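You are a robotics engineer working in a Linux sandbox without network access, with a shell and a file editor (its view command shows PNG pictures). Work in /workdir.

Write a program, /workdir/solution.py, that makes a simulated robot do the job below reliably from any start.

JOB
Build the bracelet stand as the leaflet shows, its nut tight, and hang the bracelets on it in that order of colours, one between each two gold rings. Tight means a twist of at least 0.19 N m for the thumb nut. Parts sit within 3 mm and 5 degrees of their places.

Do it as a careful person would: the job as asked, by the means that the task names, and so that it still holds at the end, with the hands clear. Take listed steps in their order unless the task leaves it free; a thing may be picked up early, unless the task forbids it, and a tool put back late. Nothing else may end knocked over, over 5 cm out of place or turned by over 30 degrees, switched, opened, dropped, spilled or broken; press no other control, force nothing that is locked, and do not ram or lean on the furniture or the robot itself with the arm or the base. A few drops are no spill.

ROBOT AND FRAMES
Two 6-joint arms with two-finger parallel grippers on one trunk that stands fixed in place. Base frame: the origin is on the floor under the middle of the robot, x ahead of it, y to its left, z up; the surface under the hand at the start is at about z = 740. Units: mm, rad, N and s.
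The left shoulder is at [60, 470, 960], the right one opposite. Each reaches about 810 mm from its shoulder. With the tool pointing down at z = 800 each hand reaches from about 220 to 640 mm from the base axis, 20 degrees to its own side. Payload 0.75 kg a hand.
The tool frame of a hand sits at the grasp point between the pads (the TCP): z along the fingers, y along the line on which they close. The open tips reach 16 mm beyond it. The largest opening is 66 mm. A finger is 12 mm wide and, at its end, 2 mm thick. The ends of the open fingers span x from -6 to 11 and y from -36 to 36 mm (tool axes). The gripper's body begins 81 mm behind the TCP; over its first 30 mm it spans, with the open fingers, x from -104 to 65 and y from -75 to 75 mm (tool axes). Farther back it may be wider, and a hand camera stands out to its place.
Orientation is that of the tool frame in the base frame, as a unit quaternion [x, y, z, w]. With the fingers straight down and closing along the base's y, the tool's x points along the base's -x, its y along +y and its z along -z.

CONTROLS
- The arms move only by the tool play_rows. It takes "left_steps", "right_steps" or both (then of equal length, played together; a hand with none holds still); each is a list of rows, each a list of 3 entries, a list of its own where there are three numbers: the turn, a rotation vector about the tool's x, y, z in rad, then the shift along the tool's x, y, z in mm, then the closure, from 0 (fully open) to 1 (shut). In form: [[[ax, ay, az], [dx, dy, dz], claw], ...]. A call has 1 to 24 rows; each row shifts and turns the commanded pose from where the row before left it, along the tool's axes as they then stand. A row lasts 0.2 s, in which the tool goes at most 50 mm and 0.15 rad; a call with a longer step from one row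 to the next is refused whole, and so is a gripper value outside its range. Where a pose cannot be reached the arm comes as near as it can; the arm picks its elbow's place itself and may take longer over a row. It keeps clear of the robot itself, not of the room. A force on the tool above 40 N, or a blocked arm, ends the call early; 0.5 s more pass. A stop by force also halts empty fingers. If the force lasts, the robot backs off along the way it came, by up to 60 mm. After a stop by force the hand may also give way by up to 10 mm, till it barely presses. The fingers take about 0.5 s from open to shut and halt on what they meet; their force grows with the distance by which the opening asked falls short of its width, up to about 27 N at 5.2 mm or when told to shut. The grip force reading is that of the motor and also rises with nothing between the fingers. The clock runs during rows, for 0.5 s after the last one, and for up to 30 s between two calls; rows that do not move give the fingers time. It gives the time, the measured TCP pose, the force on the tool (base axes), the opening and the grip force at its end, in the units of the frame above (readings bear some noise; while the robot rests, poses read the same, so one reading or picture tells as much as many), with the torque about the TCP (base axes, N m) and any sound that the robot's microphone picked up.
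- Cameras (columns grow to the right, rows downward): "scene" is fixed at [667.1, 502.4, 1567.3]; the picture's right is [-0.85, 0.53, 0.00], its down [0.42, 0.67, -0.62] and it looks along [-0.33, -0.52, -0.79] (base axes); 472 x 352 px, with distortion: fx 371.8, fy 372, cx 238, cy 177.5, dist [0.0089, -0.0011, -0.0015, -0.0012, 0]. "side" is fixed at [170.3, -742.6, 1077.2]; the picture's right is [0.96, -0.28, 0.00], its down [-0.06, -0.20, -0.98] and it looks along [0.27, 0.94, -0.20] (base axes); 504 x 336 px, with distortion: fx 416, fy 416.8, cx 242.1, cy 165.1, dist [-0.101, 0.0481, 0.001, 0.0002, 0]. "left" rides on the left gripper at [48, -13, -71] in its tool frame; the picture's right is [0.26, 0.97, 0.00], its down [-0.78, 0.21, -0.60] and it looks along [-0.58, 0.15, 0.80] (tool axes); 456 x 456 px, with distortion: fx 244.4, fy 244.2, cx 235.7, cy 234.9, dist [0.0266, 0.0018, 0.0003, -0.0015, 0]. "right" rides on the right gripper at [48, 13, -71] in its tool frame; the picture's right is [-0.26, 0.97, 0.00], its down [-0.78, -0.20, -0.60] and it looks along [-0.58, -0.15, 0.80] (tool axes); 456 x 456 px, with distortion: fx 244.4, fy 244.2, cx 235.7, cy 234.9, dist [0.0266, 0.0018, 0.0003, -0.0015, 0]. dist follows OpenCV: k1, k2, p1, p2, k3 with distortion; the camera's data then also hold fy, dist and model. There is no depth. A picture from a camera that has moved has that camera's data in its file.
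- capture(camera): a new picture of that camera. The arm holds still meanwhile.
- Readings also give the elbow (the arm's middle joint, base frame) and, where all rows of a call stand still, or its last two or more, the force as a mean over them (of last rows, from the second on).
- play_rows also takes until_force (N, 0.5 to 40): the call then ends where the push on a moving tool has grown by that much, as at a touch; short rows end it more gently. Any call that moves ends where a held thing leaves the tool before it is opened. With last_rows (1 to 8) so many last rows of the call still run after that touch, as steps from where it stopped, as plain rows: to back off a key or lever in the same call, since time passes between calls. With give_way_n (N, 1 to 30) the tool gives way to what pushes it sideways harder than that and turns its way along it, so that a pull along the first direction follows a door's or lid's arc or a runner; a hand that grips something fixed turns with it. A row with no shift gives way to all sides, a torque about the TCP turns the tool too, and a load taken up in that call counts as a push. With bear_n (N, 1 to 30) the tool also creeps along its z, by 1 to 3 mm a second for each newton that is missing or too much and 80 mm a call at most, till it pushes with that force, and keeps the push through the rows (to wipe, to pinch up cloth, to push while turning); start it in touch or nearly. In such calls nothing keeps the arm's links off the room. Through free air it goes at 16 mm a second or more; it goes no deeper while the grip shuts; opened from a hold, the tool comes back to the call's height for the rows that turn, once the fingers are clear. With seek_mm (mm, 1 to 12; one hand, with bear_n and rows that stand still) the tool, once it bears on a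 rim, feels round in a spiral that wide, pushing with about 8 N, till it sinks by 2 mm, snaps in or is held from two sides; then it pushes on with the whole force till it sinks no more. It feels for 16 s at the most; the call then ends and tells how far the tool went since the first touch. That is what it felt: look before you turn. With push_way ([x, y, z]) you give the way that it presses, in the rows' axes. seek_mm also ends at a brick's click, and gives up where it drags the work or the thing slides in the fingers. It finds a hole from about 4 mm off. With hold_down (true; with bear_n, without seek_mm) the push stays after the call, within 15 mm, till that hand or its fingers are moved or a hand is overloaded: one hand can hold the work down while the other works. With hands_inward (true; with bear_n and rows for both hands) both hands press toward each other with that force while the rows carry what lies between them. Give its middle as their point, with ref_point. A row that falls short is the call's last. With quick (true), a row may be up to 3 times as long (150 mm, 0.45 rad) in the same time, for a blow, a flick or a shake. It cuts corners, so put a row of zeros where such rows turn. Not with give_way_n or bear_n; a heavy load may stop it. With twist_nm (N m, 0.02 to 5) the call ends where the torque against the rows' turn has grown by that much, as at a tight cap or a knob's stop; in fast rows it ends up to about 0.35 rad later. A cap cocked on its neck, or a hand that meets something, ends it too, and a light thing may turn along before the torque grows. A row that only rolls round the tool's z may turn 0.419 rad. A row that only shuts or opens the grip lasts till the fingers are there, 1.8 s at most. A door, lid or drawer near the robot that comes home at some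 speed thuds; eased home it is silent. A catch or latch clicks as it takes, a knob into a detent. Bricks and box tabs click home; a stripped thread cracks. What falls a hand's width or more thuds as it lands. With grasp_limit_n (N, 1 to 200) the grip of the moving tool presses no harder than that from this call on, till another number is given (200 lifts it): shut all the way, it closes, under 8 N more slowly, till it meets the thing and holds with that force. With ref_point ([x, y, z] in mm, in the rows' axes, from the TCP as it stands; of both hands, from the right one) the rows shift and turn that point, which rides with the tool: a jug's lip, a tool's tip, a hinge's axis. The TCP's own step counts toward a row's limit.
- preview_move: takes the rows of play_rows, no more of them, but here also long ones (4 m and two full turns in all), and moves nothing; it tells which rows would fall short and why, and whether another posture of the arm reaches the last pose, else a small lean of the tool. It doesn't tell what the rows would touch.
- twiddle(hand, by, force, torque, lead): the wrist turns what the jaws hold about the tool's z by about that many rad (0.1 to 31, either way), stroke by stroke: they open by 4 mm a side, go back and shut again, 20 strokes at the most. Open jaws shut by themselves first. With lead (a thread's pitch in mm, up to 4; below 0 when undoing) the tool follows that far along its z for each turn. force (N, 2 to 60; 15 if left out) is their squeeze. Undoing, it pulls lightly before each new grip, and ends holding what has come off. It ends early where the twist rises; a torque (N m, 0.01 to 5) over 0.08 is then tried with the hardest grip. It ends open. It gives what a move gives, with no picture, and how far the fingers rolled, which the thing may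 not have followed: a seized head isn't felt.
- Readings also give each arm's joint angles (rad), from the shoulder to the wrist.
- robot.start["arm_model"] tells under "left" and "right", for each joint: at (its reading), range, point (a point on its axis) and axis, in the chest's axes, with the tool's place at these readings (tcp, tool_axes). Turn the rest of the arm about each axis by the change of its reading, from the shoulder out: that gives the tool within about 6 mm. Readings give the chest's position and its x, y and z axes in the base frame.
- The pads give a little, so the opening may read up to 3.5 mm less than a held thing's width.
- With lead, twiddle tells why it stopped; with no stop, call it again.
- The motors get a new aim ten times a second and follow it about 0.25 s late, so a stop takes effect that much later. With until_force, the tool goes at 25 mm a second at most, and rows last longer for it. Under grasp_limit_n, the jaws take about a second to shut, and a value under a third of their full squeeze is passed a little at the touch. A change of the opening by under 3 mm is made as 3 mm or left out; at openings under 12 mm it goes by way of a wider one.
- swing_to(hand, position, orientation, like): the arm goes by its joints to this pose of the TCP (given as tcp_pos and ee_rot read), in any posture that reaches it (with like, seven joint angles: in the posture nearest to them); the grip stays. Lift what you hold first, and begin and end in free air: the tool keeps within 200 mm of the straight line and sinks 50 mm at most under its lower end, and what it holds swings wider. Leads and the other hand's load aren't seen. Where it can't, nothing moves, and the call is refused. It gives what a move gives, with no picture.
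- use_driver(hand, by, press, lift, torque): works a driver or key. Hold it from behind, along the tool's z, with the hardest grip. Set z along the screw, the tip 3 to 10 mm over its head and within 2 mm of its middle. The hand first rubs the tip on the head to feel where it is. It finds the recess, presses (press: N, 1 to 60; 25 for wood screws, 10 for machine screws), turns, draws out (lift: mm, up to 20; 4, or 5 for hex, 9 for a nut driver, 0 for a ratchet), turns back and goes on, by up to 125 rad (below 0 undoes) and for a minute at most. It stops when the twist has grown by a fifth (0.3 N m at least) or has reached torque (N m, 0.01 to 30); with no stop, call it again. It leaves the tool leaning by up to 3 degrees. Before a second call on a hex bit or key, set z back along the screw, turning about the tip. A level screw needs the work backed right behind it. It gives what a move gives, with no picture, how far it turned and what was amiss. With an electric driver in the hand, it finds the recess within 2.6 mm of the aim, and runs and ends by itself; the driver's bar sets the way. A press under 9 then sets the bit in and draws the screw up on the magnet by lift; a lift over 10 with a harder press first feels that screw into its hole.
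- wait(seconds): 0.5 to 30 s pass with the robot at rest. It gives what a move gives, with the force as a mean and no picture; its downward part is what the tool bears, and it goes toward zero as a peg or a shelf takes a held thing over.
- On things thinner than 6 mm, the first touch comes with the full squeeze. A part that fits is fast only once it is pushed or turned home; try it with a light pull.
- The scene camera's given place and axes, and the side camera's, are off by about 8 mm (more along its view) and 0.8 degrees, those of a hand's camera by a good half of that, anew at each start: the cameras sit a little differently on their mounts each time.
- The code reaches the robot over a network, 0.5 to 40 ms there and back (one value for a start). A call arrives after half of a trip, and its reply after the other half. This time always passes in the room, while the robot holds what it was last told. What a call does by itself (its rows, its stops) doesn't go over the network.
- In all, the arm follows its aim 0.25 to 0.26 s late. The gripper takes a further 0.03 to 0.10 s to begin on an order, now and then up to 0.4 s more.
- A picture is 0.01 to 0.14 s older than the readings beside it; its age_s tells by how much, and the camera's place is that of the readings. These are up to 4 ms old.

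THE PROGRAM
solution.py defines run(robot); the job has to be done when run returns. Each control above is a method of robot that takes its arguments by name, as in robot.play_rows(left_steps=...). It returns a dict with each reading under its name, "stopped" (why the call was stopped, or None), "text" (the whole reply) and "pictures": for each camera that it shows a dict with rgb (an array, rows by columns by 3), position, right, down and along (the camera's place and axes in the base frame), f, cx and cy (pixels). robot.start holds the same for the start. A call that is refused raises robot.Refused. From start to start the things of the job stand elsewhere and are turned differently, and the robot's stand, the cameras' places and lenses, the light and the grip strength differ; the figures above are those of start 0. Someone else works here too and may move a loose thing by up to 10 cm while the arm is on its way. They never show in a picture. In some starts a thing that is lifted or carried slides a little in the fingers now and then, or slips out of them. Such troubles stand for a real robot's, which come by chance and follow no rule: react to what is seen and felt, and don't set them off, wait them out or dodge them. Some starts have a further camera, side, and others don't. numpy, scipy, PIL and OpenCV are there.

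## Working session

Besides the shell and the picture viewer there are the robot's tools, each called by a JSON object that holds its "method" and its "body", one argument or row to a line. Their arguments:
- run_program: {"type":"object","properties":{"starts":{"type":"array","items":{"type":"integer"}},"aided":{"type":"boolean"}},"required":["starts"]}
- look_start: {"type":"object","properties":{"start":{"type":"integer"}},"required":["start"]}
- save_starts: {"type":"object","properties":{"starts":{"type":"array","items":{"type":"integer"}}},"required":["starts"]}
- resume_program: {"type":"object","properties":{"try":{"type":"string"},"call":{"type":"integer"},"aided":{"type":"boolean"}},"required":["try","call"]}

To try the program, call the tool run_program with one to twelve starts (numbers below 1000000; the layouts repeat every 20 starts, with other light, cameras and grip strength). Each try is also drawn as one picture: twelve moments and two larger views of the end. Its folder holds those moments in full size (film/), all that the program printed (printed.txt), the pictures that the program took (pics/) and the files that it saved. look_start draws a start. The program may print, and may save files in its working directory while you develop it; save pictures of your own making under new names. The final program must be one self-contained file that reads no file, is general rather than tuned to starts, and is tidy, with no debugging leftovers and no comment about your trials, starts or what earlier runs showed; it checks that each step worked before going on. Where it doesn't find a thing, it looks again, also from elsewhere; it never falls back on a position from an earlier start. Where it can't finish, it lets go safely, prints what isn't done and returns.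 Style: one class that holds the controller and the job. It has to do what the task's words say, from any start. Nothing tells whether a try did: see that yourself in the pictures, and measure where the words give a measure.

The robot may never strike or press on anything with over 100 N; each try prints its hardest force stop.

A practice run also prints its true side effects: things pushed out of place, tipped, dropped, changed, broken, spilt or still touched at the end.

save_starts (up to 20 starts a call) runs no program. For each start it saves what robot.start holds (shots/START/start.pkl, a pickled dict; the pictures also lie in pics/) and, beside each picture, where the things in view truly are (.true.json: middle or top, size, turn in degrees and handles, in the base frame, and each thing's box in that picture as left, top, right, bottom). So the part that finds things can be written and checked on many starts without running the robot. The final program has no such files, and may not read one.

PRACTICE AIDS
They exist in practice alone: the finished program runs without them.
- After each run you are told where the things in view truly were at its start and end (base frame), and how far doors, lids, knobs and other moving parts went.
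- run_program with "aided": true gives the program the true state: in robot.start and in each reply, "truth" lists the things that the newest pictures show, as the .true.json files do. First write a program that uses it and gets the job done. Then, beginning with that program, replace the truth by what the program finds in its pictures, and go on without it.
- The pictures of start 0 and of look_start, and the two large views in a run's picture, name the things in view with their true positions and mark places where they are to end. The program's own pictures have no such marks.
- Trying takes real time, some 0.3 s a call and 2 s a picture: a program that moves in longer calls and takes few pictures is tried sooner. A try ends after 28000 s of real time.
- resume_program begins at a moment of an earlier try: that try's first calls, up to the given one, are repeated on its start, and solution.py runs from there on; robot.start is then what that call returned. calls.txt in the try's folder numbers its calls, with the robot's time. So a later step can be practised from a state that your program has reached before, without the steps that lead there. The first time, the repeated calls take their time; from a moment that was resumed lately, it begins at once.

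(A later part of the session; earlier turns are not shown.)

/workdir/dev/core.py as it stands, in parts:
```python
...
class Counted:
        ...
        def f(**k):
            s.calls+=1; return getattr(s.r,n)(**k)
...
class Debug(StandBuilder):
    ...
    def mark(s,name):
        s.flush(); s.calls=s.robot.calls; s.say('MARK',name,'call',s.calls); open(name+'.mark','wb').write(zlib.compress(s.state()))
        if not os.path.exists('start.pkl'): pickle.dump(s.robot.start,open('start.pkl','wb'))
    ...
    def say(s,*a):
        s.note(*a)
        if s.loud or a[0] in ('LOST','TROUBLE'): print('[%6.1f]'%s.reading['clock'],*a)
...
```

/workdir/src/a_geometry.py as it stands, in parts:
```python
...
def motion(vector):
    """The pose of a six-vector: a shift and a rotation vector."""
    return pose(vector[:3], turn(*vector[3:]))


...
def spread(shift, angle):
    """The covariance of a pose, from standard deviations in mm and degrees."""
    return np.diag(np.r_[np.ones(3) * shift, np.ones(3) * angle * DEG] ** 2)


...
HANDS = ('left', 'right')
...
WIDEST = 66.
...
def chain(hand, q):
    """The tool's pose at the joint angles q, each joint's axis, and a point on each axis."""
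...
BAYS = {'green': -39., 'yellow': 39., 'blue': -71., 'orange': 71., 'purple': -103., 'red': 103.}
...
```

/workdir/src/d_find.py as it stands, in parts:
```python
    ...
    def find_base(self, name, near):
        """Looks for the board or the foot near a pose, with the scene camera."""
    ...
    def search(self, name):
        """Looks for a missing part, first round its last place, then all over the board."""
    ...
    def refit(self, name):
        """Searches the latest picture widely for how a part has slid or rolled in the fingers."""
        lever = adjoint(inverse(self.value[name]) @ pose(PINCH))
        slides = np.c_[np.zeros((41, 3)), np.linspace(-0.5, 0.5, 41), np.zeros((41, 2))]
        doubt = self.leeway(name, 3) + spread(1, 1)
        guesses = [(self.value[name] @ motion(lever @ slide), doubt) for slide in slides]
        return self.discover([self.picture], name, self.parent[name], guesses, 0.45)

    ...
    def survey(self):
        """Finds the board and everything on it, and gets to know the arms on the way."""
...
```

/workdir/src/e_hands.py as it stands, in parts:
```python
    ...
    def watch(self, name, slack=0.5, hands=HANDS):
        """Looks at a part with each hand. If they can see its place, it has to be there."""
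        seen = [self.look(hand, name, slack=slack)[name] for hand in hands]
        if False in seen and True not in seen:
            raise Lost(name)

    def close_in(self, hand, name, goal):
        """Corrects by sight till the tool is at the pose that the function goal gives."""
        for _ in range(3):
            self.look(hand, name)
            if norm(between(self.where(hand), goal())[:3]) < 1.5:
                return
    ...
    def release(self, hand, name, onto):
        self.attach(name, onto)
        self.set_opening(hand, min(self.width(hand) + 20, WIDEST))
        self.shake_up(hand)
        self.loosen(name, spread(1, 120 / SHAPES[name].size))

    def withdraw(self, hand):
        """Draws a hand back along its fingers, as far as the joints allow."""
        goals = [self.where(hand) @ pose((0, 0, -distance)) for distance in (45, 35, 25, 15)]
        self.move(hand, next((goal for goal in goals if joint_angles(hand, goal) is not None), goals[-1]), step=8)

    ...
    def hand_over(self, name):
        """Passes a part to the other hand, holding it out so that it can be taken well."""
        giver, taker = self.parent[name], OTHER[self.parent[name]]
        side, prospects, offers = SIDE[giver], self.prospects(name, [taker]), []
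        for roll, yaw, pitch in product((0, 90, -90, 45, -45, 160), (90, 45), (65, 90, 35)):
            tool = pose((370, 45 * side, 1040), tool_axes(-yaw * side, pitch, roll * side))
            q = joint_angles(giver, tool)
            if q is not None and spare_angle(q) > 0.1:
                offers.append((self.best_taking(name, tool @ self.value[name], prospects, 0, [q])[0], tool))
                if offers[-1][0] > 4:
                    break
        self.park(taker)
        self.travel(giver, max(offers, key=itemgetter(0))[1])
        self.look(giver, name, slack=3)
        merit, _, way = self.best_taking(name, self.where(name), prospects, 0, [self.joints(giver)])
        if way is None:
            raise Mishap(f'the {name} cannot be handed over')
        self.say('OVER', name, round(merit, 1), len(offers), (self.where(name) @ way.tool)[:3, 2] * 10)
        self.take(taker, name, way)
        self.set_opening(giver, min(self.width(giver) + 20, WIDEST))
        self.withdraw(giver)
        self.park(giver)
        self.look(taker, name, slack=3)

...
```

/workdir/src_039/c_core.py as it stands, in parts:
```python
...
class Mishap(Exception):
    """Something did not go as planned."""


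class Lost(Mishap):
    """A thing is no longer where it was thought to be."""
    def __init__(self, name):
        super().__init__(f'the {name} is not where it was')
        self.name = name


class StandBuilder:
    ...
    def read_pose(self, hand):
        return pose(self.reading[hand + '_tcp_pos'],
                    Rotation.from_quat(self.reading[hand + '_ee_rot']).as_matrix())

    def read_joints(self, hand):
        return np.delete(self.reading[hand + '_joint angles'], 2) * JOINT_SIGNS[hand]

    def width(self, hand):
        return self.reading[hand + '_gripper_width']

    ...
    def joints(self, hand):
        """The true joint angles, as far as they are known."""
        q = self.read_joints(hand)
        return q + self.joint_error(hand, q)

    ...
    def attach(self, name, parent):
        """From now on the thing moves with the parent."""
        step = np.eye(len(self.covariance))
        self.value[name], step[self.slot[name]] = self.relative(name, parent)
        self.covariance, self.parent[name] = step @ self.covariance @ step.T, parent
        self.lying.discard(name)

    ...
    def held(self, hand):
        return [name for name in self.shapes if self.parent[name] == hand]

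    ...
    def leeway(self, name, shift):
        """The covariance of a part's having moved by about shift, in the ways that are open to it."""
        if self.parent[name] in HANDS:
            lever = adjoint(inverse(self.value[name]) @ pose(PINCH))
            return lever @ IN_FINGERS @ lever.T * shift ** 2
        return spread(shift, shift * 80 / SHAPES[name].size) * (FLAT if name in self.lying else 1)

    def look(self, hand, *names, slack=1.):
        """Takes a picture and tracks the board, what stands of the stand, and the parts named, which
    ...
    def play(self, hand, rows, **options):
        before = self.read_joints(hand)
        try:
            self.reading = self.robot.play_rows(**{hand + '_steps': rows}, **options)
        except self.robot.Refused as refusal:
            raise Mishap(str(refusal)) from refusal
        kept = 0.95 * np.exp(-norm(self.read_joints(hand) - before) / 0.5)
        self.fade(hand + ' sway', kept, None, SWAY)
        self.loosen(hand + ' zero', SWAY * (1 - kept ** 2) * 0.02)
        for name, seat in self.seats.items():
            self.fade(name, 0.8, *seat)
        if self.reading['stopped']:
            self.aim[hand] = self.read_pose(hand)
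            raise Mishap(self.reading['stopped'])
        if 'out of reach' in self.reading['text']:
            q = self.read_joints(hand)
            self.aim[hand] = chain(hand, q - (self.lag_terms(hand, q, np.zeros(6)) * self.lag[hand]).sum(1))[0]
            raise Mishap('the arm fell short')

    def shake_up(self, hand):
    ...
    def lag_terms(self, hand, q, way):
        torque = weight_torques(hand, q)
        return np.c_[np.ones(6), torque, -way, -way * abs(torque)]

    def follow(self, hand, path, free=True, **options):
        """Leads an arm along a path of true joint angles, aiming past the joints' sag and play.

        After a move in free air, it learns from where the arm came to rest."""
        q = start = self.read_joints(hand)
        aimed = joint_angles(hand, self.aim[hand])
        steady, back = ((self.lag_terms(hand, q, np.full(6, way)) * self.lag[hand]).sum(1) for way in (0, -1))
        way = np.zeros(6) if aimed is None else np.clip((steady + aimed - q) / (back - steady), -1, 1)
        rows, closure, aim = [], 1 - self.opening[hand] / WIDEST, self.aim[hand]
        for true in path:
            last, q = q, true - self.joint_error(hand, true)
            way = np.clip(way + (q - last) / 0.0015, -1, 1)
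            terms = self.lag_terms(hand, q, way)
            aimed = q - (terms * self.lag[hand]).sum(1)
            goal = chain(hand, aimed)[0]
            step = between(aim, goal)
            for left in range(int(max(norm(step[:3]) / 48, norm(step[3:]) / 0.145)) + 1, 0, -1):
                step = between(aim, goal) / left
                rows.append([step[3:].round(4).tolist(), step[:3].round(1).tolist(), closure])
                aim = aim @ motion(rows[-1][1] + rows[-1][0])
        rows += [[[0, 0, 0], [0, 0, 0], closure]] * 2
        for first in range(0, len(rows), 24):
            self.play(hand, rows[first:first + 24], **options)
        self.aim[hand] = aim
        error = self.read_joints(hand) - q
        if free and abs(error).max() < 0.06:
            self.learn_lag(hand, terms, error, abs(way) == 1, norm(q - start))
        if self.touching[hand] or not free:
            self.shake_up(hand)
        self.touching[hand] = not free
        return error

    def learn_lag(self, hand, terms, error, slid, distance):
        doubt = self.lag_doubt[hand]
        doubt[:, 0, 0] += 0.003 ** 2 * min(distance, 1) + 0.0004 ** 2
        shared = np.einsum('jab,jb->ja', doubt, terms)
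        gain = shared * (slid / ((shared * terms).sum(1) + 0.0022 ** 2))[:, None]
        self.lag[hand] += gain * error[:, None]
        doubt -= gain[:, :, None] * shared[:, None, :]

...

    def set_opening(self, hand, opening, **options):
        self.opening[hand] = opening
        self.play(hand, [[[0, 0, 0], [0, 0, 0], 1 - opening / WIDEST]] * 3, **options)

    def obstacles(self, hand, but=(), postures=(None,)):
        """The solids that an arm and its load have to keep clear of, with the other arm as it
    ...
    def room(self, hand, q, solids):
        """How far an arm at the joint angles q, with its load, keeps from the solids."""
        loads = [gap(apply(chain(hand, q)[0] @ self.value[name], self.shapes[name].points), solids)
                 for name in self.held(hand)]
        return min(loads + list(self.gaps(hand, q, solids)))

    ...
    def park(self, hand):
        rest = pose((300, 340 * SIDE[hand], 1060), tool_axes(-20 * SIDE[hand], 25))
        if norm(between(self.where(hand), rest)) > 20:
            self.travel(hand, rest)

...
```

```bash
cd /workdir; cat src/f_job.py; cat dev/b.sh; cat dev/x_full.py; cat dev/x_drop.py
```

```text
    # ------------------------------------------------------------ the steps

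    def insert(self, hand, name, tool, mouth):
        """Feels a held part into its mate with light, circling touches. At the mouth the two just meet."""
        def above(height, aside=(0, 0)):
            return tool(pose((*aside, height)) @ mouth)

        for attempt in range(10):
            for _ in range(4):
                self.move(hand, above(8), step=4, free=not self.touching[hand])
                self.watch(name)
                self.move(hand, above(3.5), step=3)
                self.watch(name)
                if norm(self.offset(name, mouth)[:2]) < 1.3:
                    break
            self.say('HOVER', name, self.P(name, ONTO[name]))
            aside = self.random.normal(size=2) * 0.1 * attempt
            spiral = [above(2.5 - 0.4 * k, aside + 0.12 * k * turn(0, 0, 0.9 * k)[0, :2]) for k in range(17)]
            self.trace(hand, spiral + [above(-5, aside)], free=False)
            self.watch(name)
            self.say('PECK', name, self.P(name, ONTO[name]))
            if self.offset(name, mouth)[2] < -2.2:
                return
        raise Mishap(f'the {name} does not go in')

    def observe(self, hand, name, tools):
        """Has the free hand watch from the side where a part meets its mate, clear of the poses
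        through which the working hand will go."""
        _, target, widest, dip, distance = MOUTHS[name]
        heading = SIDE[hand] * np.clip(90 + SIDE[hand] * yaw_of(tools[0], 2), 20, widest)
        if not self.view(OTHER[hand], apply(self.where(ONTO[name]), target), heading, dip, distance,
                         but=(name, 'post', 'bar'), others=tools):
            self.park(OTHER[hand])
            self.say('NO OBSERVER')
        self.say('OBSERVER', self.where(OTHER[hand])[:3, 3], self.where(OTHER[hand])[:3, 2] * 10)

    def bring(self, name):
        """Fetches a part and starts it onto its mate, while the free hand watches from the side.

        Gives the hand, and the function for the tool's poses."""
        hand, tool = self.fetch(name)
        course, mouth = COURSES[name], MOUTHS[name][0]
        started = self.progress(name)
        if not started:
            self.travel(hand, tool(course[0]))
            self.look(hand, name, slack=3)
        self.observe(hand, name, [tool(at) for at in course[mouth:] + course[:mouth]])
        self.watch(name, slack=3)
        if not started:
            for at in course[1:mouth]:
                self.move(hand, tool(at), step=5)
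                self.watch(name)
            self.insert(hand, name, tool, course[mouth])
        return hand, tool

    def mount(self, name):
        """Puts the post into the foot, or the sleeve or the bar onto the post."""
        hand, tool = self.bring(name)
        seat = COURSES[name][-1]
        for at in COURSES[name][self.progress(name):-1]:
            self.move(hand, tool(at), step=5, free=False)
            self.watch(name)
        for push in (1, 2, 3, 3):
            self.move(hand, tool(raised(seat, -push)), step=4, free=False)
            self.watch(name)
            self.say('SEAT', name, self.P(name, ONTO[name]))
            if self.offset(name, seat)[2] < 2:
                break
        self.release(hand, name, ONTO[name])
        self.watch(name)
        self.withdraw(hand)
        self.watch(name)
        self.say('LEFT', name, self.P(name, ONTO[name]))
        if norm(self.offset(name, seat)) > 3.5:
            raise Mishap(f'the {name} does not sit in its place')
        self.settle(name)

    def settle(self, name):
        """From now on a part is known to be in its seat, but for the play of the joints."""
        rest = COURSES[name][-1]
        self.add(name, rest, POST_PLAY if name == 'post' else spread(0.4, 1), ONTO[name])
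        if name == 'post':
            self.seats = {'post': (rest, POST_PLAY)}
        if name == 'bar':
            lever = adjoint(inverse(rest))
            self.seats = {'bar': (self.seats['post'][0] @ rest, lever @ POST_PLAY @ lever.T),
                          'post': (inverse(rest), spread((0.5, 0.5, 0.1), (0.1, 0.1, 2)))}
            self.attach('sleeve', 'foot')
            self.add('bar', *self.seats['bar'], 'foot')
            self.add('post', *self.seats['post'], 'bar')

    def start_nut(self, name):
        """Sets the nut on its stud and gives it a first turn."""
        hand, tool = self.bring(name)
        self.trace(hand, [tool(pose((0, 0, 32.5)) @ spun(-70 * share)) for share in self.eased(9)], free=False)
        self.watch(name)
        self.release(hand, name, 'bar')
        self.withdraw(hand)
        self.watch(name)
        self.say('LEFT', name, self.P(name, ONTO[name]))
        if not self.progress(name):
            raise Mishap('the nut is not on its stud')

    def nut_tool(self, yaw, pitch):
        """The tool pose with the fingertips a little past the middle of the nut on its stud."""
        return pose(self.where('nut')[:3, 3]) @ pinching((0, 0, 4), yaw, pitch) @ pose((0, 0, 5.5))

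    def attend_nut(self):
        """Puts the hand that can turn farthest round the nut, and has the other watch.

        Gives that hand, the first and the last yaw of its clockwise stroke, and its pitch."""
        strokes = []
        for hand, pitch in product(HANDS, (50, 56, 62)):
            solids, first = self.obstacles(hand, but=('nut', 'post'), postures=()), None
            for yaw in range(130, -131, -5):
                if self.merit(hand, [self.nut_tool(yaw + 5, pitch), self.nut_tool(yaw, pitch)], 44, solids) < 3:
                    first = None
                else:
                    first = yaw + 5 if first is None else first
                    strokes.append((hand, first, yaw, pitch))
        if not strokes:
            raise Mishap('no hand can get at the nut')
        hand, first, last, pitch = max(strokes, key=lambda s: min(s[1] - s[2], 115) - s[3] / 2)
        self.say('STROKE', hand, first, last, pitch)
        tools = [self.nut_tool(first + (last - first) * share, pitch) for share in (0.5, 0, 0.25, 0.75, 1)]
        self.observe(hand, 'nut', tools)
        self.set_opening(hand, 44)
        self.travel(hand, tools[0] @ pose((0, 0, -40)))
        for distance in (20, 0):
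            self.watch('nut')
            self.move(hand, self.nut_tool((first + last) / 2, pitch) @ pose((0, 0, -distance)), step=6)
        return hand, first, last, pitch

    def swing(self, hand, yaw, pitch, step=7.5, **options):
        """Turns a hand about the nut, by up to step degrees to a row."""
        along = self.where(hand)[:3, 2]
        now = np.array([np.arctan2(along[1], along[0]), np.arccos(-along[2])]) / DEG
        way = (yaw, pitch) - now
        self.trace(hand, [self.nut_tool(*now + way * share) for share in self.eased(norm(way) / step)], **options)

    def grip_nut(self, hand, yaw, pitch):
        """Swings the open fingers round the nut to a yaw, and shuts them."""
        height = max(self.value['nut'][2, 3] - 0.2, NUT_SEAT)
        self.add('nut', pose((0, 0, height)), spread((0.6, 0.6, 0.3), 1), 'bar')
        self.swing(hand, yaw, pitch)
        self.look(OTHER[hand], 'nut', slack=0.5)
        self.close_in(hand, 'nut', lambda: self.nut_tool(yaw, pitch))
        self.set_opening(hand, 0)
        if self.width(hand) < 15:
            raise Lost('nut')

    def let_nut_go(self, hand):
        self.set_opening(hand, 44)
        self.shake_up(hand)

    def stroke(self, hand, first, last, pitch, limit):
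        """Grips the nut, turns it and lets it go. Tells whether its twist reached the limit."""
        self.grip_nut(hand, first, pitch)
        try:
            self.swing(hand, last, pitch, (first - last) / 15, free=False, twist_nm=limit)
        except Mishap as stop:
            if 'torque grew' not in str(stop) and 'left the tool' not in str(stop):
                raise
        reached = 'torque grew' in str(self.reading['stopped'])
        self.let_nut_go(hand)
        return reached

    def tighten(self, name):
        """Runs the nut down in long strokes, then turns it slowly till it has twice withstood the twist
        that is asked for. The joints' friction comes on top of the limit, so it may be lowered a little
        where the fingers have been slipping for long."""
        if self.parent[name] != 'bar':
            self.start_nut(name)
        hand, first, last, pitch = self.attend_nut()
        middle, slow, withstood = (first + last) / 2, 0, 0
        for _ in range(3000 // (first - last) + 16):
            if self.value[name][2, 3] > NUT_SEAT + 0.6:
                reached = self.stroke(hand, first, last, pitch, TIGHT)
            else:
                slow += 1
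                limit = np.interp(slow, (9, 14), (TIGHT, 0.15))
                reached = self.stroke(hand, min(middle + 30, first), max(middle - 30, last), pitch, limit)
            withstood += reached and self.value[name][2, 3] < NUT_SEAT + 1
            self.say('stroke', reached, slow, self.P(name, 'bar')[2], self.P('bar', 'foot')[5], self.P('foot', 'board')[5], self.T())
            if withstood == 2:
                return self.straighten(hand, middle, pitch)
        raise Mishap('the nut is not tight')

    def askew(self):
        """How far the stand leans or is twisted within the play of its joints. 1 is too much."""
        error = between(self.seats['bar'][0], self.value['bar'])
        return max(norm(error[:2]) / 1.6, abs(error[5]) / DEG / 2)

    def straighten(self, hand, yaw, pitch):
        """Sets the stand upright and square by its nut, round which the open fingers are."""
        for _ in range(3):
            self.watch('nut')
            self.say('ASKEW', self.P('bar', 'foot'))
            if self.askew() < 1:
                break
            self.grip_nut(hand, yaw, pitch)
            for _ in range(3):
                self.watch('nut')
                if self.askew() > 0.4:
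                    upright = self.where('foot') @ self.seats['bar'][0]
                    self.move(hand, upright @ self.relative(hand, 'bar')[0], step=2, free=False)
            self.let_nut_go(hand)
        self.withdraw(hand)

    def misplaced(self, name):
        """How far a bracelet is off the middle of its bay, or off square. 1 is too much."""
        skew = np.arccos(min(abs(self.relative(name, 'bar')[0][1, 1]), 1)) / DEG
        return max(norm(self.offset(name, COURSES[name][-1])) / 2.7, skew / 4.3)

    def thread(self, name):
        """Leads a bracelet along the bar to its bay, and lets it down there."""
        hand, tool = self.fetch(name)
        course = COURSES[name]
        started = self.progress(name)
        if not started:
            self.travel(hand, tool(course[0]))
        for at in course[max(started, 1):-1]:
            self.look(hand, name, slack=2)
            self.move(hand, tool(at), step=6)
        self.close_in(hand, name, lambda: tool(course[-2]))
        self.move(hand, tool(course[-1]), step=3, free=False)
        self.look(hand, name, slack=2)
        self.release(hand, name, 'bar')
        self.withdraw(hand)
        seen = self.look(hand, name, slack=3)[name]
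        self.say('HUNG', name, seen, self.offset(name, course[-1]), self.skew(name), self.P('bar', 'foot')[5], self.T(name))
        if not seen or norm(self.offset(name, course[-1])) > 8:
            raise Mishap(f'the {name} bracelet does not hang in its bay')

    def hang(self, name):
        for _ in range(3):
            self.thread(name)
            if self.misplaced(name) < 1:
                return

    def check(self, _):
        """Looks the finished stand over from both sides, and puts right what has shifted."""
        for hand in HANDS:
            self.view(hand, apply(self.where('bar'), corners(10, 110, 30)), -45 * SIDE[hand], 25, 260, but=self.shapes)
        for hand in HANDS:
            self.look(hand, *BAYS, slack=2)
        self.say('CHECK', self.P('bar', 'foot'), [(self.offset(name, COURSES[name][-1]).round(1).tolist(), self.skew(name)) for name in BAYS])
        for name in BAYS:
            if self.misplaced(name) > 1.1:
                self.thread(name)
        if self.askew() > 1:
            hand, first, last, pitch = self.attend_nut()
            self.straighten(hand, (first + last) / 2, pitch)

    def work(self):
        self.survey()
        self.mark('survey')
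        self.steps()

    def clear_off(self, hand):
        """Opens an empty hand and draws it back from whatever is near."""
        self.set_opening(hand, min(max(self.opening[hand], self.width(hand) + 20), WIDEST))
        if self.room(hand, self.joints(hand), self.obstacles(hand)) < 15:
            with suppress(Mishap):
                self.withdraw(hand)

    def recover(self, trouble):
        """Gets the empty hands clear after a mishap, and forgets the place of what has gone missing."""
        for hand in HANDS:
            for name in self.held(hand):
                if self.width(hand) < 3:
                    self.attach(name, 'board')
                    self.shapes.pop(name)
            if not self.held(hand):
                self.clear_off(hand)
        if isinstance(trouble, Lost) and trouble.name in ('board', 'foot'):
            self.find_base(trouble.name, self.value[trouble.name])
        elif isinstance(trouble, Lost) and self.parent[trouble.name] not in HANDS:
            self.shapes.pop(trouble.name, None)

    def persist(self, step, name):
        """Tries a step till it has worked, with a new look at things after each mishap."""
        trouble = None
        for attempt in range(8):
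            try:
                if trouble:
                    self.recover(trouble)
                for part in self.done + [name]:
                    if part not in self.shapes:
                        self.search(part)
                return step(name)
            except Mishap as mishap:
                trouble = mishap
                self.say('TROUBLE', name, trouble, [f.name + ':' + str(f.lineno) for f in traceback.extract_tb(trouble.__traceback__)][1:])
                self.mark(f'trouble_{name}{attempt}')
        raise trouble

    def steps(self):
        steps = [(self.mount, 'post'), (self.mount, 'sleeve'), (self.mount, 'bar'), (self.start_nut, 'nut'),
                 (self.tighten, 'nut'), *[(self.hang, name) for name in BAYS], (self.check, 'foot')]
        for step, name in steps[len(self.done):]:
            self.persist(step, name)
            self.done.append(name)
            self.mark(name + str(len(self.done)))
        for hand in HANDS:
            self.park(hand)
#!/bin/sh
# b.sh experiment.py : builds solution.py from the sources, the debug class and an experiment
cd /workdir
cat src/a_*.py src/b_*.py src/c_*.py $(ls src/[d-y]_*.py 2>/dev/null) dev/debug.py > dev/core.py
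[ -n "$1" ] && cat dev/core.py dev/$1 > solution.py
exit 0
def run(robot): trial(Debug(robot),lambda b:b.work())
def drops(b):
    b.keep=False; b.survey(); r=np.random.default_rng(int(abs(b.robot.start['left_tcp_pos'][0])*10))
    names=list(r.permutation(list(BAYS))[:3])+['nut','sleeve']+list(r.permutation(['bar','post']))
    for name in names:
        name=str(name)
        try:
            for h in HANDS: b.park(h)
            b.keep=True; b.capture('scene'); ref=b.n; b.keep=False
            b.pick_up(name); hand=b.parent[name]
            goal={'post':(0,0,25),'sleeve':(0,0,195),'bar':(0,0,210),'nut':(0,0,200)}.get(name) or (0,170*np.sign(BAYS[name]),135)
            share=r.uniform(-.3,1.1); share=np.clip(share,0,1)
            shift=(apply(b.where('foot'),goal)-b.where(name)[:3,3])*share+UP*50*np.sin(np.pi*share)
            if share>0:
                try: b.travel(hand,pose(shift)@b.where(hand))
                except Mishap as m: b.say('TROUBLE',name,m)
            at=b.relative(name,'board')[0][:3,3]
            b.attach(name,'board'); b.shapes.pop(name); b.set_opening(hand,min(b.width(hand)+25,66)); b.robot.wait(seconds=2)
            for h in HANDS: b.park(h)
            b.keep=True; b.capture('scene'); pics=[b.n]
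            if b.scan(*at[:2]): pics.append(b.n)
            h='left' if at[1]>=0 else 'right'
            if b.view(h,apply(b.where('board'),corners(around(at[0],50),around(at[1],50),(20,20))),-60*SIDE[h],50,250,but=b.shapes): b.look(h); pics.append(b.n)
            b.keep=False
            b.say('DROP',name,ref,pics,at.round().tolist())
        except Mishap as m:
            b.say('TROUBLE',name,m); b.recover(m)
def run(robot): trial(Debug(robot),drops)
```

```bash
cd /workdir; cat dev/debug.py; cat dev/dry.py; cat v/dryA1.txt | tail -30; tail -15 v/dryB1.txt
```

```text
# ---- development only
import zlib, pickle, time, traceback, os
T0=time.time()
np.set_printoptions(linewidth=200,suppress=True,precision=1)
def overlay(b,picture,fits):
    im=picture['rgb'].copy(); im=cv2.resize(im,None,fx=2,fy=2,interpolation=cv2.INTER_CUBIC); y=14
    for name,fit in fits:
        if name!='fingers' and name in b.shapes:
            at=b.relative(name,picture['camera'])[0]
            P=b.visible_contour(picture,name,at,b.screen(name,picture['camera']))[0]
            for u in project(picture,apply(at,P))*2+.5: cv2.circle(im,(int(round(u[0])),int(round(u[1]))),1,(0,255,0) if fit and fit.share>.42 else (255,0,0),-1)
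        if fit: cv2.putText(im,'%s %.2f n%d s%.0f'%(name,fit.share,fit.count,getattr(fit,'surprise',0)),(4,y),0,.55,(255,255,0),1); y+=18
    return im
class Counted:
    def __init__(s,robot): s.r=robot; s.start=robot.start; s.calls=0; s.Refused=robot.Refused
    def __getattr__(s,n):
        def f(**k):
            s.calls+=1; return getattr(s.r,n)(**k)
        return f
def resume(robot,path):
    st=pickle.load(open(os.path.dirname(path)+'/start.pkl','rb')); d=pickle.loads(zlib.decompress(open(path,'rb').read())); b=object.__new__(Debug); b.__dict__.update(d)
    b.shapes={n:SHAPES[n] for n in d['names']}; b.fits=[]; b.pic=None; b.moves=[]; b.t0=time.process_time()
    b.robot=Counted(robot); b.robot.start=st; b.robot.calls=d['calls']
    print('resumed at',d['calls'],b.reading['clock'],robot.start.get('clock')); return b
class Debug(StandBuilder):
    loud=False; cap=2200; real=6000
    def mark(s,name):
        s.flush(); s.calls=s.robot.calls; s.say('MARK',name,'call',s.calls); open(name+'.mark','wb').write(zlib.compress(s.state()))
        if not os.path.exists('start.pkl'): pickle.dump(s.robot.start,open('start.pkl','wb'))
    def __init__(s,robot):
        if hasattr(robot,'Refused'): robot=Counted(robot)
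        s.n=0; s.fits=[]; s.pic=None; s.truth={}; s.moves=[]; s.t0=time.process_time(); s.keep=True
        super().__init__(robot)
        for o in robot.start.get('truth',[]): s.truth[o['name']]=o
    def say(s,*a):
        s.note(*a)
        if s.loud or a[0] in ('LOST','TROUBLE'): print('[%6.1f]'%s.reading['clock'],*a)
    def note(s,*a): print('[%6.1f]'%s.reading['clock'],*a,file=open('log.txt','a'))
    def note_fit(s,picture,name,fit): s.fits.append((name,fit))
    def state(s): return pickle.dumps({k:v for k,v in s.__dict__.items() if k not in('robot','fits','pic','moves','shapes','reading','picture')}|{'names':list(s.shapes),'reading':{k:v for k,v in s.reading.items() if k!='pictures'}})
    def flush(s):
        if s.pic is not None:
            cv2.imwrite('o%03d.jpg'%s.n,overlay(s,s.pic,s.fits)[...,::-1],[cv2.IMWRITE_JPEG_QUALITY,60])
            s.note('  pic',s.n,s.pic['camera'][:5],' '.join('%s:%.2f/%d/%.0f,%.0f'%(n,f.share,f.count,getattr(f,'surprise',0),getattr(f,'surprise2',0)) for n,f in s.fits if f))
        s.pic=None; s.fits=[]
    def capture(s,camera):
        if s.reading['clock']>s.cap or time.time()-T0>s.real: raise TimeoutError('cap')
        s.flush(); r=s.robot.capture(camera=camera); s.n+=1
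        s.pic=dict(r['pictures'][camera],camera=camera+' camera'); s.truths=r.get('truth') or []
        for o in s.truths: s.truth[o['name']]=o
        if s.keep: pickle.dump((dict(s.pic,rgb=cv2.imencode('.jpg',s.pic['rgb'],[cv2.IMWRITE_JPEG_QUALITY,97,cv2.IMWRITE_JPEG_SAMPLING_FACTOR,cv2.IMWRITE_JPEG_SAMPLING_FACTOR_444])[1]),zlib.compress(s.state(),1),s.truths),open('p%03d.pkl'%s.n,'wb'))
        return s.pic
    def look(s,hand,*a,**k):
        r=super().look(hand,*a,**k); s.flush(); return r
    def play(s,hand,rows,**o):
        s.flush()
        try: super().play(hand,rows,**o)
        finally:
            t=s.reading['text']
            for line in t.split('\n'):
                if not line.startswith(('left_','right_','clock','chest','stops so far','left joints allow','right joints allow')): s.say('  TEXT',line)
    def follow(s,hand,path,**o):
        e=super().follow(hand,path,**o); q=s.read_joints(hand); d=chain(hand,q)[0][:3,3]-chain(hand,q-e)[0][:3,3]
        s.moves.append((hand,q,e,o)); s.note('  move',hand[0],len(path),s.where(hand)[:3,3].round(),'e',(e*1000).round(),d,'F',s.reading[hand+'_force']); return e
    def P(s,n,base): return np.round(between(np.eye(4),s.relative(n,base)[0])/[1,1,1,DEG,DEG,DEG],2).tolist()
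    def skew(s,n):
        a=s.relative(n,'bar')[0][:3,1]; a=a*np.sign(a[1]); return [round(float(-a[0]/DEG),1),round(float(a[2]/DEG),1)]
    def T(s,n=None):
        T=s.reading.get('truth') or getattr(s,'truths',[])
        if not T: return ''
        if n:
            o=min((o for o in T if o['name']=='bead bracelet'),key=lambda o:norm(o['centre']-s.where(n)[:3,3]),default={}); return 'true',o.get('centre'),o.get('yaw'),o.get('tilt'),s.truth.get('velvet bar',{}).get('yaw')
        return 'true',[s.truth.get(n,{}).get('yaw') for n in('thumb nut','velvet bar','square post','marble foot')]
    def cheat(s):
        B=np.array(s.truth['bracelet board']['centre']); s.add('board',pose((B[0],B[1],752)),spread((3,3,1),(.1,.1,.5)),None,SHAPES['board'])
        for n,p in ON_BOARD.items(): s.add(n,pose(p),spread((1,1,.2),(.3,.3,1)),'board',SHAPES[n])
        for n,t in (('sleeve','square sleeve'),('nut','thumb nut')):
            o=s.truth[t]; s.add(n,inverse(s.where('board'))@pose(o['centre'],turn(0,0,o['yaw']*DEG)),spread((2,2,.5),(1,1,3)),'board',SHAPES[n])
        for n,y in zip(('blue','red','green','yellow','purple','orange'),SLOTS): s.add(n,pose((RACK_X,y,40)),spread((1.5,1,1),(3,8,2)),'board',SHAPES[n])
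    def show(s,*names,base='board'):
        for n in names: s.say(n,'in',base,np.round(between(np.eye(4),s.relative(n,base)[0])/[1,1,1,DEG,DEG,DEG],2).tolist(),'sd',np.round(np.sqrt(np.diag(s.doubt(n,base)))/[1,1,1,DEG,DEG,DEG],2).tolist())
def restore(path,cls=None):
    pic,state,truth=pickle.load(open(path,'rb')); pic['rgb']=cv2.imdecode(pic['rgb'],1); d=pickle.loads(zlib.decompress(state)); b=object.__new__(cls or Debug); b.__dict__.update(d)
    b.shapes={n:SHAPES[n] for n in d['names']}; b.fits=[]; b.pic=None; b.truths=truth
    return b,pic

def begin(robot):
    b=Debug(robot)
    for h in HANDS: b.find_fingers(dict(robot.start['pictures'][h],camera=h+' camera'))
    b.capture('scene'); b.pic=None
    b.cheat(); return b
def trial(b,job):
    try: job(b)
    except Exception as e: print('FAILED',repr(e),[f.name+':'+str(f.lineno) for f in traceback.extract_tb(e.__traceback__)])
    b.flush(); pickle.dump(b.moves,open('moves.pkl','wb')); print('cpu',time.process_time()-b.t0)
def survey(b):
    B=b.where('board')
    for h in HANDS: b.look(h)
    for h in HANDS:
        b.view(h,apply(B,[(20,100*SIDE[h],20)]),-35*SIDE[h],55,290)
        b.view(h,apply(B,[(60,30*SIDE[h],20)]),-45*SIDE[h],35,220)
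        b.park(h)
def resume_snap(robot,path):
    calls=int([l for l in open(os.path.dirname(path)+'/calls.txt') if 'capture' in l][int(path[-7:-4])-1].split()[0])
    b,pic=restore(path); b.moves=[]; b.t0=time.process_time(); b.robot=Counted(robot); b.robot.start=pickle.load(open(os.path.dirname(path)+'/start.pkl','rb')); b.robot.calls=calls
    print('resumed at',calls,b.reading['clock'],robot.start.get('clock')); return b
import sys,json,glob
exec(open('/workdir/dev/core.py').read())
def truth(s):
    T={}
    for f in glob.glob(f'/workdir/shots/{s}/**/*.true.json',recursive=True):
        d=json.load(open(f)); d=d if isinstance(d,list) else d.get('things',d)
        for o in d: T[o['name']]=o
    return T
def true_rest(T,n,B):
    o=T[n]; p=np.array(o['centre'])-B; tilt=o.get('tilt',0)*DEG
    bey=board_edge(*p[:2]); out=np.array([np.sign(p[0]),0,0] if bey==abs(p[0])-140 else [0,np.sign(p[1]),0])
    return pose(p,turn(*np.cross(UP,out)*tilt))@spun(o['yaw'])
class Dry(Debug):
    def __init__(s,start):
        st=pickle.load(open(f'/workdir/shots/{start}/start.pkl','rb')); s.out=[]
        super().__init__(SimpleNamespace(start=st)); s.reading=dict(st); s.TT=truth(start); s.rows=0; s.want={}
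        B=np.array(s.TT['bracelet board']['centre']); B[2]=752
        s.add('board',pose(B),spread(1,1),None,SHAPES['board']); s.site=s.where('board')
        for n,p in ON_BOARD.items(): s.add(n,pose(p),spread(1,1),'board',SHAPES[n])
        for n,t in (('sleeve','square sleeve'),('nut','thumb nut')): s.add(n,true_rest(s.TT,t,B),spread(1,1),'board',SHAPES[n])
        for n,y in zip(('blue','red','green','yellow','purple','orange'),SLOTS): s.add(n,pose((RACK_X,y,40)),RACKED,'board',SHAPES[n])
    def mark(s,n): pass
    def say(s,*a):
        if a[0] in SHOW: print('    ',*a)
    def look(s,hand,*names,slack=1): s.picture=None; return {n:True for n in names}
    def spot(s,p,n): return True
    def take(s,hand,name,way): s.want[hand]=way.width; super().take(hand,name,way)
    def set_opening(s,hand,o,**k): s.opening[hand]=o; s.reading[hand+'_gripper_width']=o or s.want.get(hand,26)-1
    def grip_nut(s,hand,*a):
        s.value['nut'][2,3]=28; s.want[hand]=26; super().grip_nut(hand,*a)
    def follow(s,hand,path,free=True,**o):
        s.rows+=len(path); q=path[-1]*JOINT_SIGNS[hand]; s.reading[hand+'_joint angles']=np.insert(q,2,0)
        s.reading['stopped']='torque grew' if 'twist_nm' in o else None
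        if 'twist_nm' in o: raise Mishap('torque grew')
    def recover(s,t): raise t
    def T(s,n=None): return ''
    def insert(s,hand,name,tool,mouth): s.move(hand,tool(raised(mouth,4)),tool(raised(mouth,-5)))
SHOW=('TROUBLE','NO OBSERVER','PUT','PICK','TURN','OVER','STROKE')
if __name__=='__main__':
  for st in map(int,sys.argv[1:]):
    b=Dry(st); t=time.process_time(); print('start',st,b.site[:3,3])
    try:
        for h in HANDS: b.park(h)
        b.steps() if not os.environ.get("SL") else (b.mount("post"),b.mount("sleeve"))
    except Mishap as e: print('  FAILED',e)
    print('  rows',b.rows,'cpu %.0f'%(time.process_time()-t))
start 4 [435.  35. 752.]
     PICK post right 11.1 [ 0.   8.8 -4.7] [103.0, -210.0, 2.0, 0.0, 0.0, 0.0]
     TURN post right 13.7 width 17 yaw 0
     PICK sleeve left -11.4 [ 4.5 -5.3 -7.2] [165.0, 294.0, -4.0, 0.0, 0.0, -50.0]
     TURN sleeve left -7.1 width 31 yaw 0
     PUT sleeve 10.8109257647291 [-105.  255.    8.]
     PICK sleeve left 10.8 [-0.  -7.9 -6.2] [-105.0, 255.0, 8.0, -0.0, -0.0, 90.0]
     TURN sleeve left 13.9 width 31 yaw 0
     PICK bar left 9.5 [ 5.3  0.  -8.5] [-105.0, 0.0, 28.0, 0.0, 0.0, 0.0]
     TURN bar left 13.9 width 39 yaw 0
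     PICK nut left 12.6 [-2.  -7.1 -6.7] [92.0, 206.0, 8.0, -0.0, -0.0, -166.0]
     TURN nut left 15.1 width 25 yaw 0
     STROKE left 25 -90 50
     PICK green left -5.7 [ 8.1  0.  -5.9] [-8.0, 245.0, 40.0, 0.0, 0.0, 0.0]
     TURN green left -inf width 8.6 yaw 0
     OVER green 13.2 1 [ 0.   9.8 -1.9]
     TURN green right 11.9 width 8.6 yaw 0
     PICK yellow right -5.4 [ 8.1  0.  -5.9] [-8.0, -145.0, 40.0, 0.0, 0.0, 0.0]
     TURN yellow right -inf width 8.6 yaw 0
     OVER yellow 13.1 1 [ 0.  -9.8 -1.9]
     TURN yellow left 11.8 width 8.6 yaw 0
     PICK blue left -5.5 [ 8.1  0.  -5.9] [-8.0, 145.0, 40.0, 0.0, 0.0, 0.0]
     TURN blue left -inf width 8.6 yaw 0
     OVER blue 13.2 1 [ 0.   9.8 -1.9]
     TURN blue right 11.9 width 8.6 yaw 0
     PICK orange right -5.6 [ 8.1  0.  -5.9] [-8.0, -245.0, 40.0, 0.0, 0.0, 0.0]
     TURN orange right -inf width 8.6 yaw 0
     OVER orange 13.1 1 [ 0.  -9.8 -1.9]
     TURN orange left 11.8 width 8.6 yaw 0
     PICK purple right 13.3 [ 8.1  0.  -5.9] [-8.0, -195.0, 40.0, 0.0, 0.0, 0.0]     TURN yellow right -inf width 8.6 yaw 0
     OVER yellow 13.1 1 [ 0.  -9.8 -1.9]
     TURN yellow left 11.8 width 8.6 yaw 0
     PICK blue left -5.5 [ 8.1  0.  -5.9] [-8.0, 145.0, 40.0, 0.0, 0.0, 0.0]
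     TURN blue left -inf width 8.6 yaw 0
     OVER blue 13.2 1 [ 0.   9.8 -1.9]
     TURN blue right 11.9 width 8.6 yaw 0
     PICK orange right -5.6 [ 8.1  0.  -5.9] [-8.0, -245.0, 40.0, 0.0, 0.0, 0.0]
     TURN orange right -inf width 8.6 yaw 0
     OVER orange 13.1 1 [ 0.  -9.8 -1.9]
     TURN orange left 11.8 width 8.6 yaw 0
     PICK purple right 13.3 [ 8.1  0.  -5.9] [-8.0, -195.0, 40.0, 0.0, 0.0, 0.0]
     TURN purple right 11.9 width 8.6 yaw 0
     PICK red left 13.2 [ 8.1  0.  -5.9] [-8.0, 195.0, 40.0, 0.0, 0.0, 0.0]
     TURN red left 11.8
```

```bash
cd /workdir; grep -h "TURN" runs/0*/log.txt 2>/dev/null | awk '{for(i=1;i<=NF;i++) if($i=="TURN") n=$(i+1); else if($i=="width") print n, $(i+1)}' | sed 's/^\(green\|yellow\|blue\|orange\|purple\|red\)/ring/' | sort -k1,1 -k2,2n | awk '{if($1!=p){if(p)print p,a,b,c; p=$1;a=$2;c=0} b=$2;c++} END{print p,a,b,c}'; grep -h -B3 -A6 "left the tool" runs/039_start46/log.txt | cut -c1-220 | head -30; cat dev/t15.py; cat dev/zones.py; cat /tmp/bash_jobs.1000/644a2cedab8c/rc
```

```text
bar 38.7 39.1 37
nut 24.9 26.0 26
post 16.7 24.6 31
ring 8.0 8.4 116
sleeve 5.6 44.2 47
[ 263.5]   move l 10 [322.  46. 787.] e [ 2. -0.  2. -8. -1.  5.] [-0.5  1.1 -1. ] F [-2.1, 4.9, 2.0]
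[ 263.5]   pic 92 left  board:0.75/150/2,2 foot:0.98/61/0,0 bar:0.57/168/2,2
[ 265.8]   pic 93 left  board:0.82/98/0,0 foot:0.93/66/1,1 bar:0.62/179/0,0
[ 269.4]   TEXT stopped in row 12 (left hand): the held thing left the tool; the commanded pose is now the measured one
[ 269.4] TROUBLE bar stopped in row 12 (left hand): the held thing left the tool; the commanded pose is now the measured one ['mount:1558', 'bring:1541', 'fetch:1485', 'pick_up:1436', 'move:1059', 'trace:1050', 'follow:1
[ 269.4] MARK trouble_bar0 call 168
[ 279.9]   move l 30 [ 301.  340. 1058.] e [ 14.   1.   7. -18. -12.  13.] [ 0.9  0.2 -2.1] F [2.5, -1.3, 1.2]
[ 289.7]   move r 38 [288.  95. 960.] e [  3.  17. -41. -15.  23.   3.] [1.9 2.2 2.7] F [-4.5, -10.5, -2.7]
[ 289.7]   pic 94 right board:0.58/127/3,3 foot:0.90/65/1,1 post:0.65/32/1,1
[ 291.5]   move r 2 [290.  95. 957.] e [ 3.  5. -9. -5.  4.  4.] [-0.8  1.2 -0. ] F [-4.1, -8.5, -1.6]
[ 291.5]   pic 95 right board:0.58/128/4,4 foot:0.93/67/1,1 post:0.64/31/1,1
import sys; sys.path.insert(0,'/workdir/dev')
from core import *
os.chdir('/workdir/v')
for n in (86,87,88,91,97,150,200):
    b,pic=restore('/workdir/runs/039_start48/p%03d.pkl'%n); b.note=lambda *a:0; b.capture=lambda c:pic
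    if pic['camera'][0]!='l': continue
    v0=b.value['bar'] if n<=87 else v0
    b.look('left','bar',slack=3); t=time.time(); b.refit('bar')
    print(n,(between(v0,b.value['bar'])/[1,1,1,DEG,DEG,DEG]).round(1),[x[:2] for x in b.dbg[:6]],time.time()-t)
__n=__name__; __name__='x'; exec(open('/workdir/dev/dry.py').read()); SHOW=()
st,name=int(sys.argv[1]),sys.argv[2]; b=Dry(st)
for n in ('post','sleeve','bar') if name=='nut' else ('post',): b.settle(n)
pro=b.prospects(name); solids=b.obstacles('left',but=(name,),postures=()); B=b.where('board'); half=13.2 if name=='nut' else 16
rng=np.random.default_rng(0)
xs=range(*eval(sys.argv[3])); ys=range(*eval(sys.argv[4]))
print('x/y '+''.join('%4d'%y for y in ys))
for x in xs:
    row=''
    for y in ys:
        yaw=rng.uniform(0,90); g=list(resting_poses(x,y,11 if name=='nut' else 16,[0 if name=='nut' else yaw]))
        at=min(g,key=lambda g:norm(g[0][:2,3]-(x,y)))[0]
        if at[2,2]>.99: at[:2,3]=x,y
        if gap(apply(B@at,SHAPES[name].points[SHAPES[name].points[:,2]>0]),solids)<0: row+='   .'; continue
        m=b.best_taking(name,B@at,pro)[0]; row+='%4d'%m if m>-99 else '   X'
    print('%4d'%x+row,flush=True)cat: /tmp/bash_jobs.1000/644a2cedab8c/rc: No such file or directory
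```

```bash
cd /workdir; cp -r src src_040; python - <<'E'
import re
def sub(path, old, new):
    s=open(path).read(); assert s.count(old)==1,(path,old[:60],s.count(old)); open(path,'w').write(s.replace(old,new))
C='src/c_core.py'; D='src/d_find.py'; H='src/e_hands.py'; J='src/f_job.py'
sub(C,"""                raise Lost(name)
        return found
""","""                raise Lost(name)
        for name in set(names) & set(self.held(hand)):
            slid = norm((self.value[name] - before[0][name])[:3, 3]) > 3
            if found[name] is False or slid and name == 'bar':
                found[name] = self.refit(name) or found[name]
        return found
""")
sub(C,"""        if self.reading['stopped']:
            self.aim[hand] = self.read_pose(hand)
            raise Mishap(self.reading['stopped'])
        if 'out of reach' in self.reading['text']:
            q = self.read_joints(hand)
            self.aim[hand] = chain(hand, q - (self.lag_terms(hand, q, np.zeros(6)) * self.lag[hand]).sum(1))[0]
            raise Mishap('the arm fell short')
""","""        for rotation, shift, _ in rows:
            self.aim[hand] = self.aim[hand] @ motion(shift + rotation)
        stopped = self.reading['stopped']
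        if stopped:
            self.aim[hand] = self.read_pose(hand)
        elif 'out of reach' in self.reading['text']:
            q, stopped = self.read_joints(hand), 'the arm fell short'
            self.aim[hand] = chain(hand, q - self.lag_at(hand, q, 0))[0]
        self.check_grips()
        if stopped:
            raise Mishap(stopped)

    def check_grips(self):
        for hand in HANDS:
            for name in self.held(hand):
                if self.width(hand) < 3:
                    self.attach(name, 'board')
                    raise Lost(name)
""")
sub(C,"""    def follow(self, hand, path""","""    def lag_at(self, hand, q, way):
        \"\"\"How far the joints rest from their aims after turning one way (1) or the other (-1).\"\"\"
        return (self.lag_terms(hand, q, way * np.ones(6)) * self.lag[hand]).sum(1)

    def follow(self, hand, path""")
sub(C,"""        steady, back = ((self.lag_terms(hand, q, np.full(6, way)) * self.lag[hand]).sum(1) for way in (0, -1))
""","""        steady, back = self.lag_at(hand, q, 0), self.lag_at(hand, q, -1)
""")
sub(C,"""            terms = self.lag_terms(hand, q, way)
            aimed = q - (terms * self.lag[hand]).sum(1)
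            goal = chain(hand, aimed)[0]
""","""            goal = chain(hand, q - self.lag_at(hand, q, way))[0]
""")
sub(C,"""        self.aim[hand] = aim
        error = self.read_joints(hand) - q
        if free and abs(error).max() < 0.06:
            self.learn_lag(hand, terms, error,""","""        error = self.read_joints(hand) - q
        if free and abs(error).max() < 0.06:
            self.learn_lag(hand, self.lag_terms(hand, q, way), error,""")
sub(D,"""        slides = np.c_[np.zeros((41, 3)), np.linspace(-0.5, 0.5, 41), np.zeros((41, 2))]
        doubt = self.leeway(name, 3) + spread(1, 1)
        guesses = [(self.value[name] @ motion(lever @ slide), doubt) for slide in slides]
""","""        doubt, twist = self.leeway(name, 3) + spread(1, 1), lever[:, 3 if name == 'bar' else 4]
        guesses = [(self.value[name] @ motion(twist * angle), doubt)
                   for angle in np.linspace(-0.5, 0.5, 41)]
""")
s=open(J).read(); a=s.index("    def work(self):")
s=s[:a]+'''    # ------------------------------------------------------------ seeing it through

    def clear_off(self):
        """Opens the empty hands, draws them back from whatever is near, and parks them."""
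        empty = [hand for hand in HANDS if not self.held(hand)]
        for hand in empty:
            self.set_opening(hand, max(self.opening[hand], self.width(hand) + 20))
            if self.room(hand, self.joints(hand), self.obstacles(hand)) < 15:
                with suppress(Mishap):
                    self.withdraw(hand)
        for hand in empty:
            with suppress(Mishap):
                self.park(hand)

    def recover(self, trouble):
        """Takes stock after a mishap: of what the hands hold, and of what has gone missing."""
        self.clear_off()
        for hand in filter(self.held, HANDS):
            self.look(hand, *self.held(hand), slack=3)
            self.refit(*self.held(hand))
        if trouble.lost in ('board', 'foot'):
            self.find_base(trouble.lost, self.value[trouble.lost])
        elif trouble.lost and self.parent[trouble.lost] not in HANDS:
            self.search(trouble.lost)

    def persist(self, step, name):
        """Tries a step till it has worked, with a new look at things after each mishap."""
        trouble = None
        for attempt in range(8):
            try:
                if trouble:
                    self.recover(trouble)
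                for part in self.done + [name]:
                    if part not in self.shapes:
                        self.search(part)
                return step(name)
            except Mishap as mishap:
                trouble = mishap
                self.say('TROUBLE', name, trouble, [f.name + ':' + str(f.lineno) for f in traceback.extract_tb(trouble.__traceback__)][1:])
                self.mark(f'trouble_{name}{attempt}')
        raise trouble

    def work(self):
        self.survey()
        self.mark('survey')
        self.steps()

    def steps(self):
        steps = [(self.mount, 'post'), (self.mount, 'sleeve'), (self.mount, 'bar'), (self.tighten, 'nut'),
                 *[(self.hang, name) for name in BAYS], (self.check, 'foot')]
        for step, name in steps[len(self.done):]:
            self.persist(step, name)
            self.done.append(name)
            self.mark(name + str(len(self.done)))
        self.clear_off()
'''
open(J,'w').write(s)
sub(C,'''    """Something did not go as planned."""
''','''    """Something did not go as planned."""

    lost = None
''')
sub(C,"        self.name = name\n","        self.lost = name\n")
sub(C,"""        self.opening[hand] = opening
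        self.play(hand, [[[0, 0, 0], [0, 0, 0], 1 - opening / WIDEST]] * 3, **options)""","""        self.opening[hand] = min(opening, WIDEST)
        self.play(hand, [[[0, 0, 0], [0, 0, 0], 1 - self.opening[hand] / WIDEST]] * 3)""")
sub(C,"def set_opening(self, hand, opening, **options):","def set_opening(self, hand, opening):")
sub(H,"self.set_opening(hand, min(self.width(hand) + 20, WIDEST))","self.set_opening(hand, self.width(hand) + 20)")
sub(H,"self.set_opening(giver, min(self.width(giver) + 20, WIDEST))","self.set_opening(giver, self.width(giver) + 20)")
E
cat /tmp/bash_jobs.1000/644a2cedab8c/rc; tail -30 /tmp/bash_jobs.1000/644a2cedab8c/stdout
```

```text
dryA0.txt:103
dryB0.txt:101
  rows 2114 cpu 63   rows 2200 cpu 52   rows 2216 cpu 74   rows 2099 cpu 53   rows 2225 cpu 72   rows 2161 cpu 37   rows 1927 cpu 46   rows 2143 cpu 53   rows 2079 cpu 71   rows 2264 cpu 77   rows 2211 cpu 75   rows 2112 cpu 60   rows 2114 cpu 61   rows 2093 cpu 58   rows 2101 cpu 57   rows 2087 cpu 46   rows 2152 cpu 38   rows 2111 cpu 62   rows 1961 cpu 66   rows 2123 cpu 63 cat: /tmp/bash_jobs.1000/644a2cedab8c/rc: No such file or directory
```

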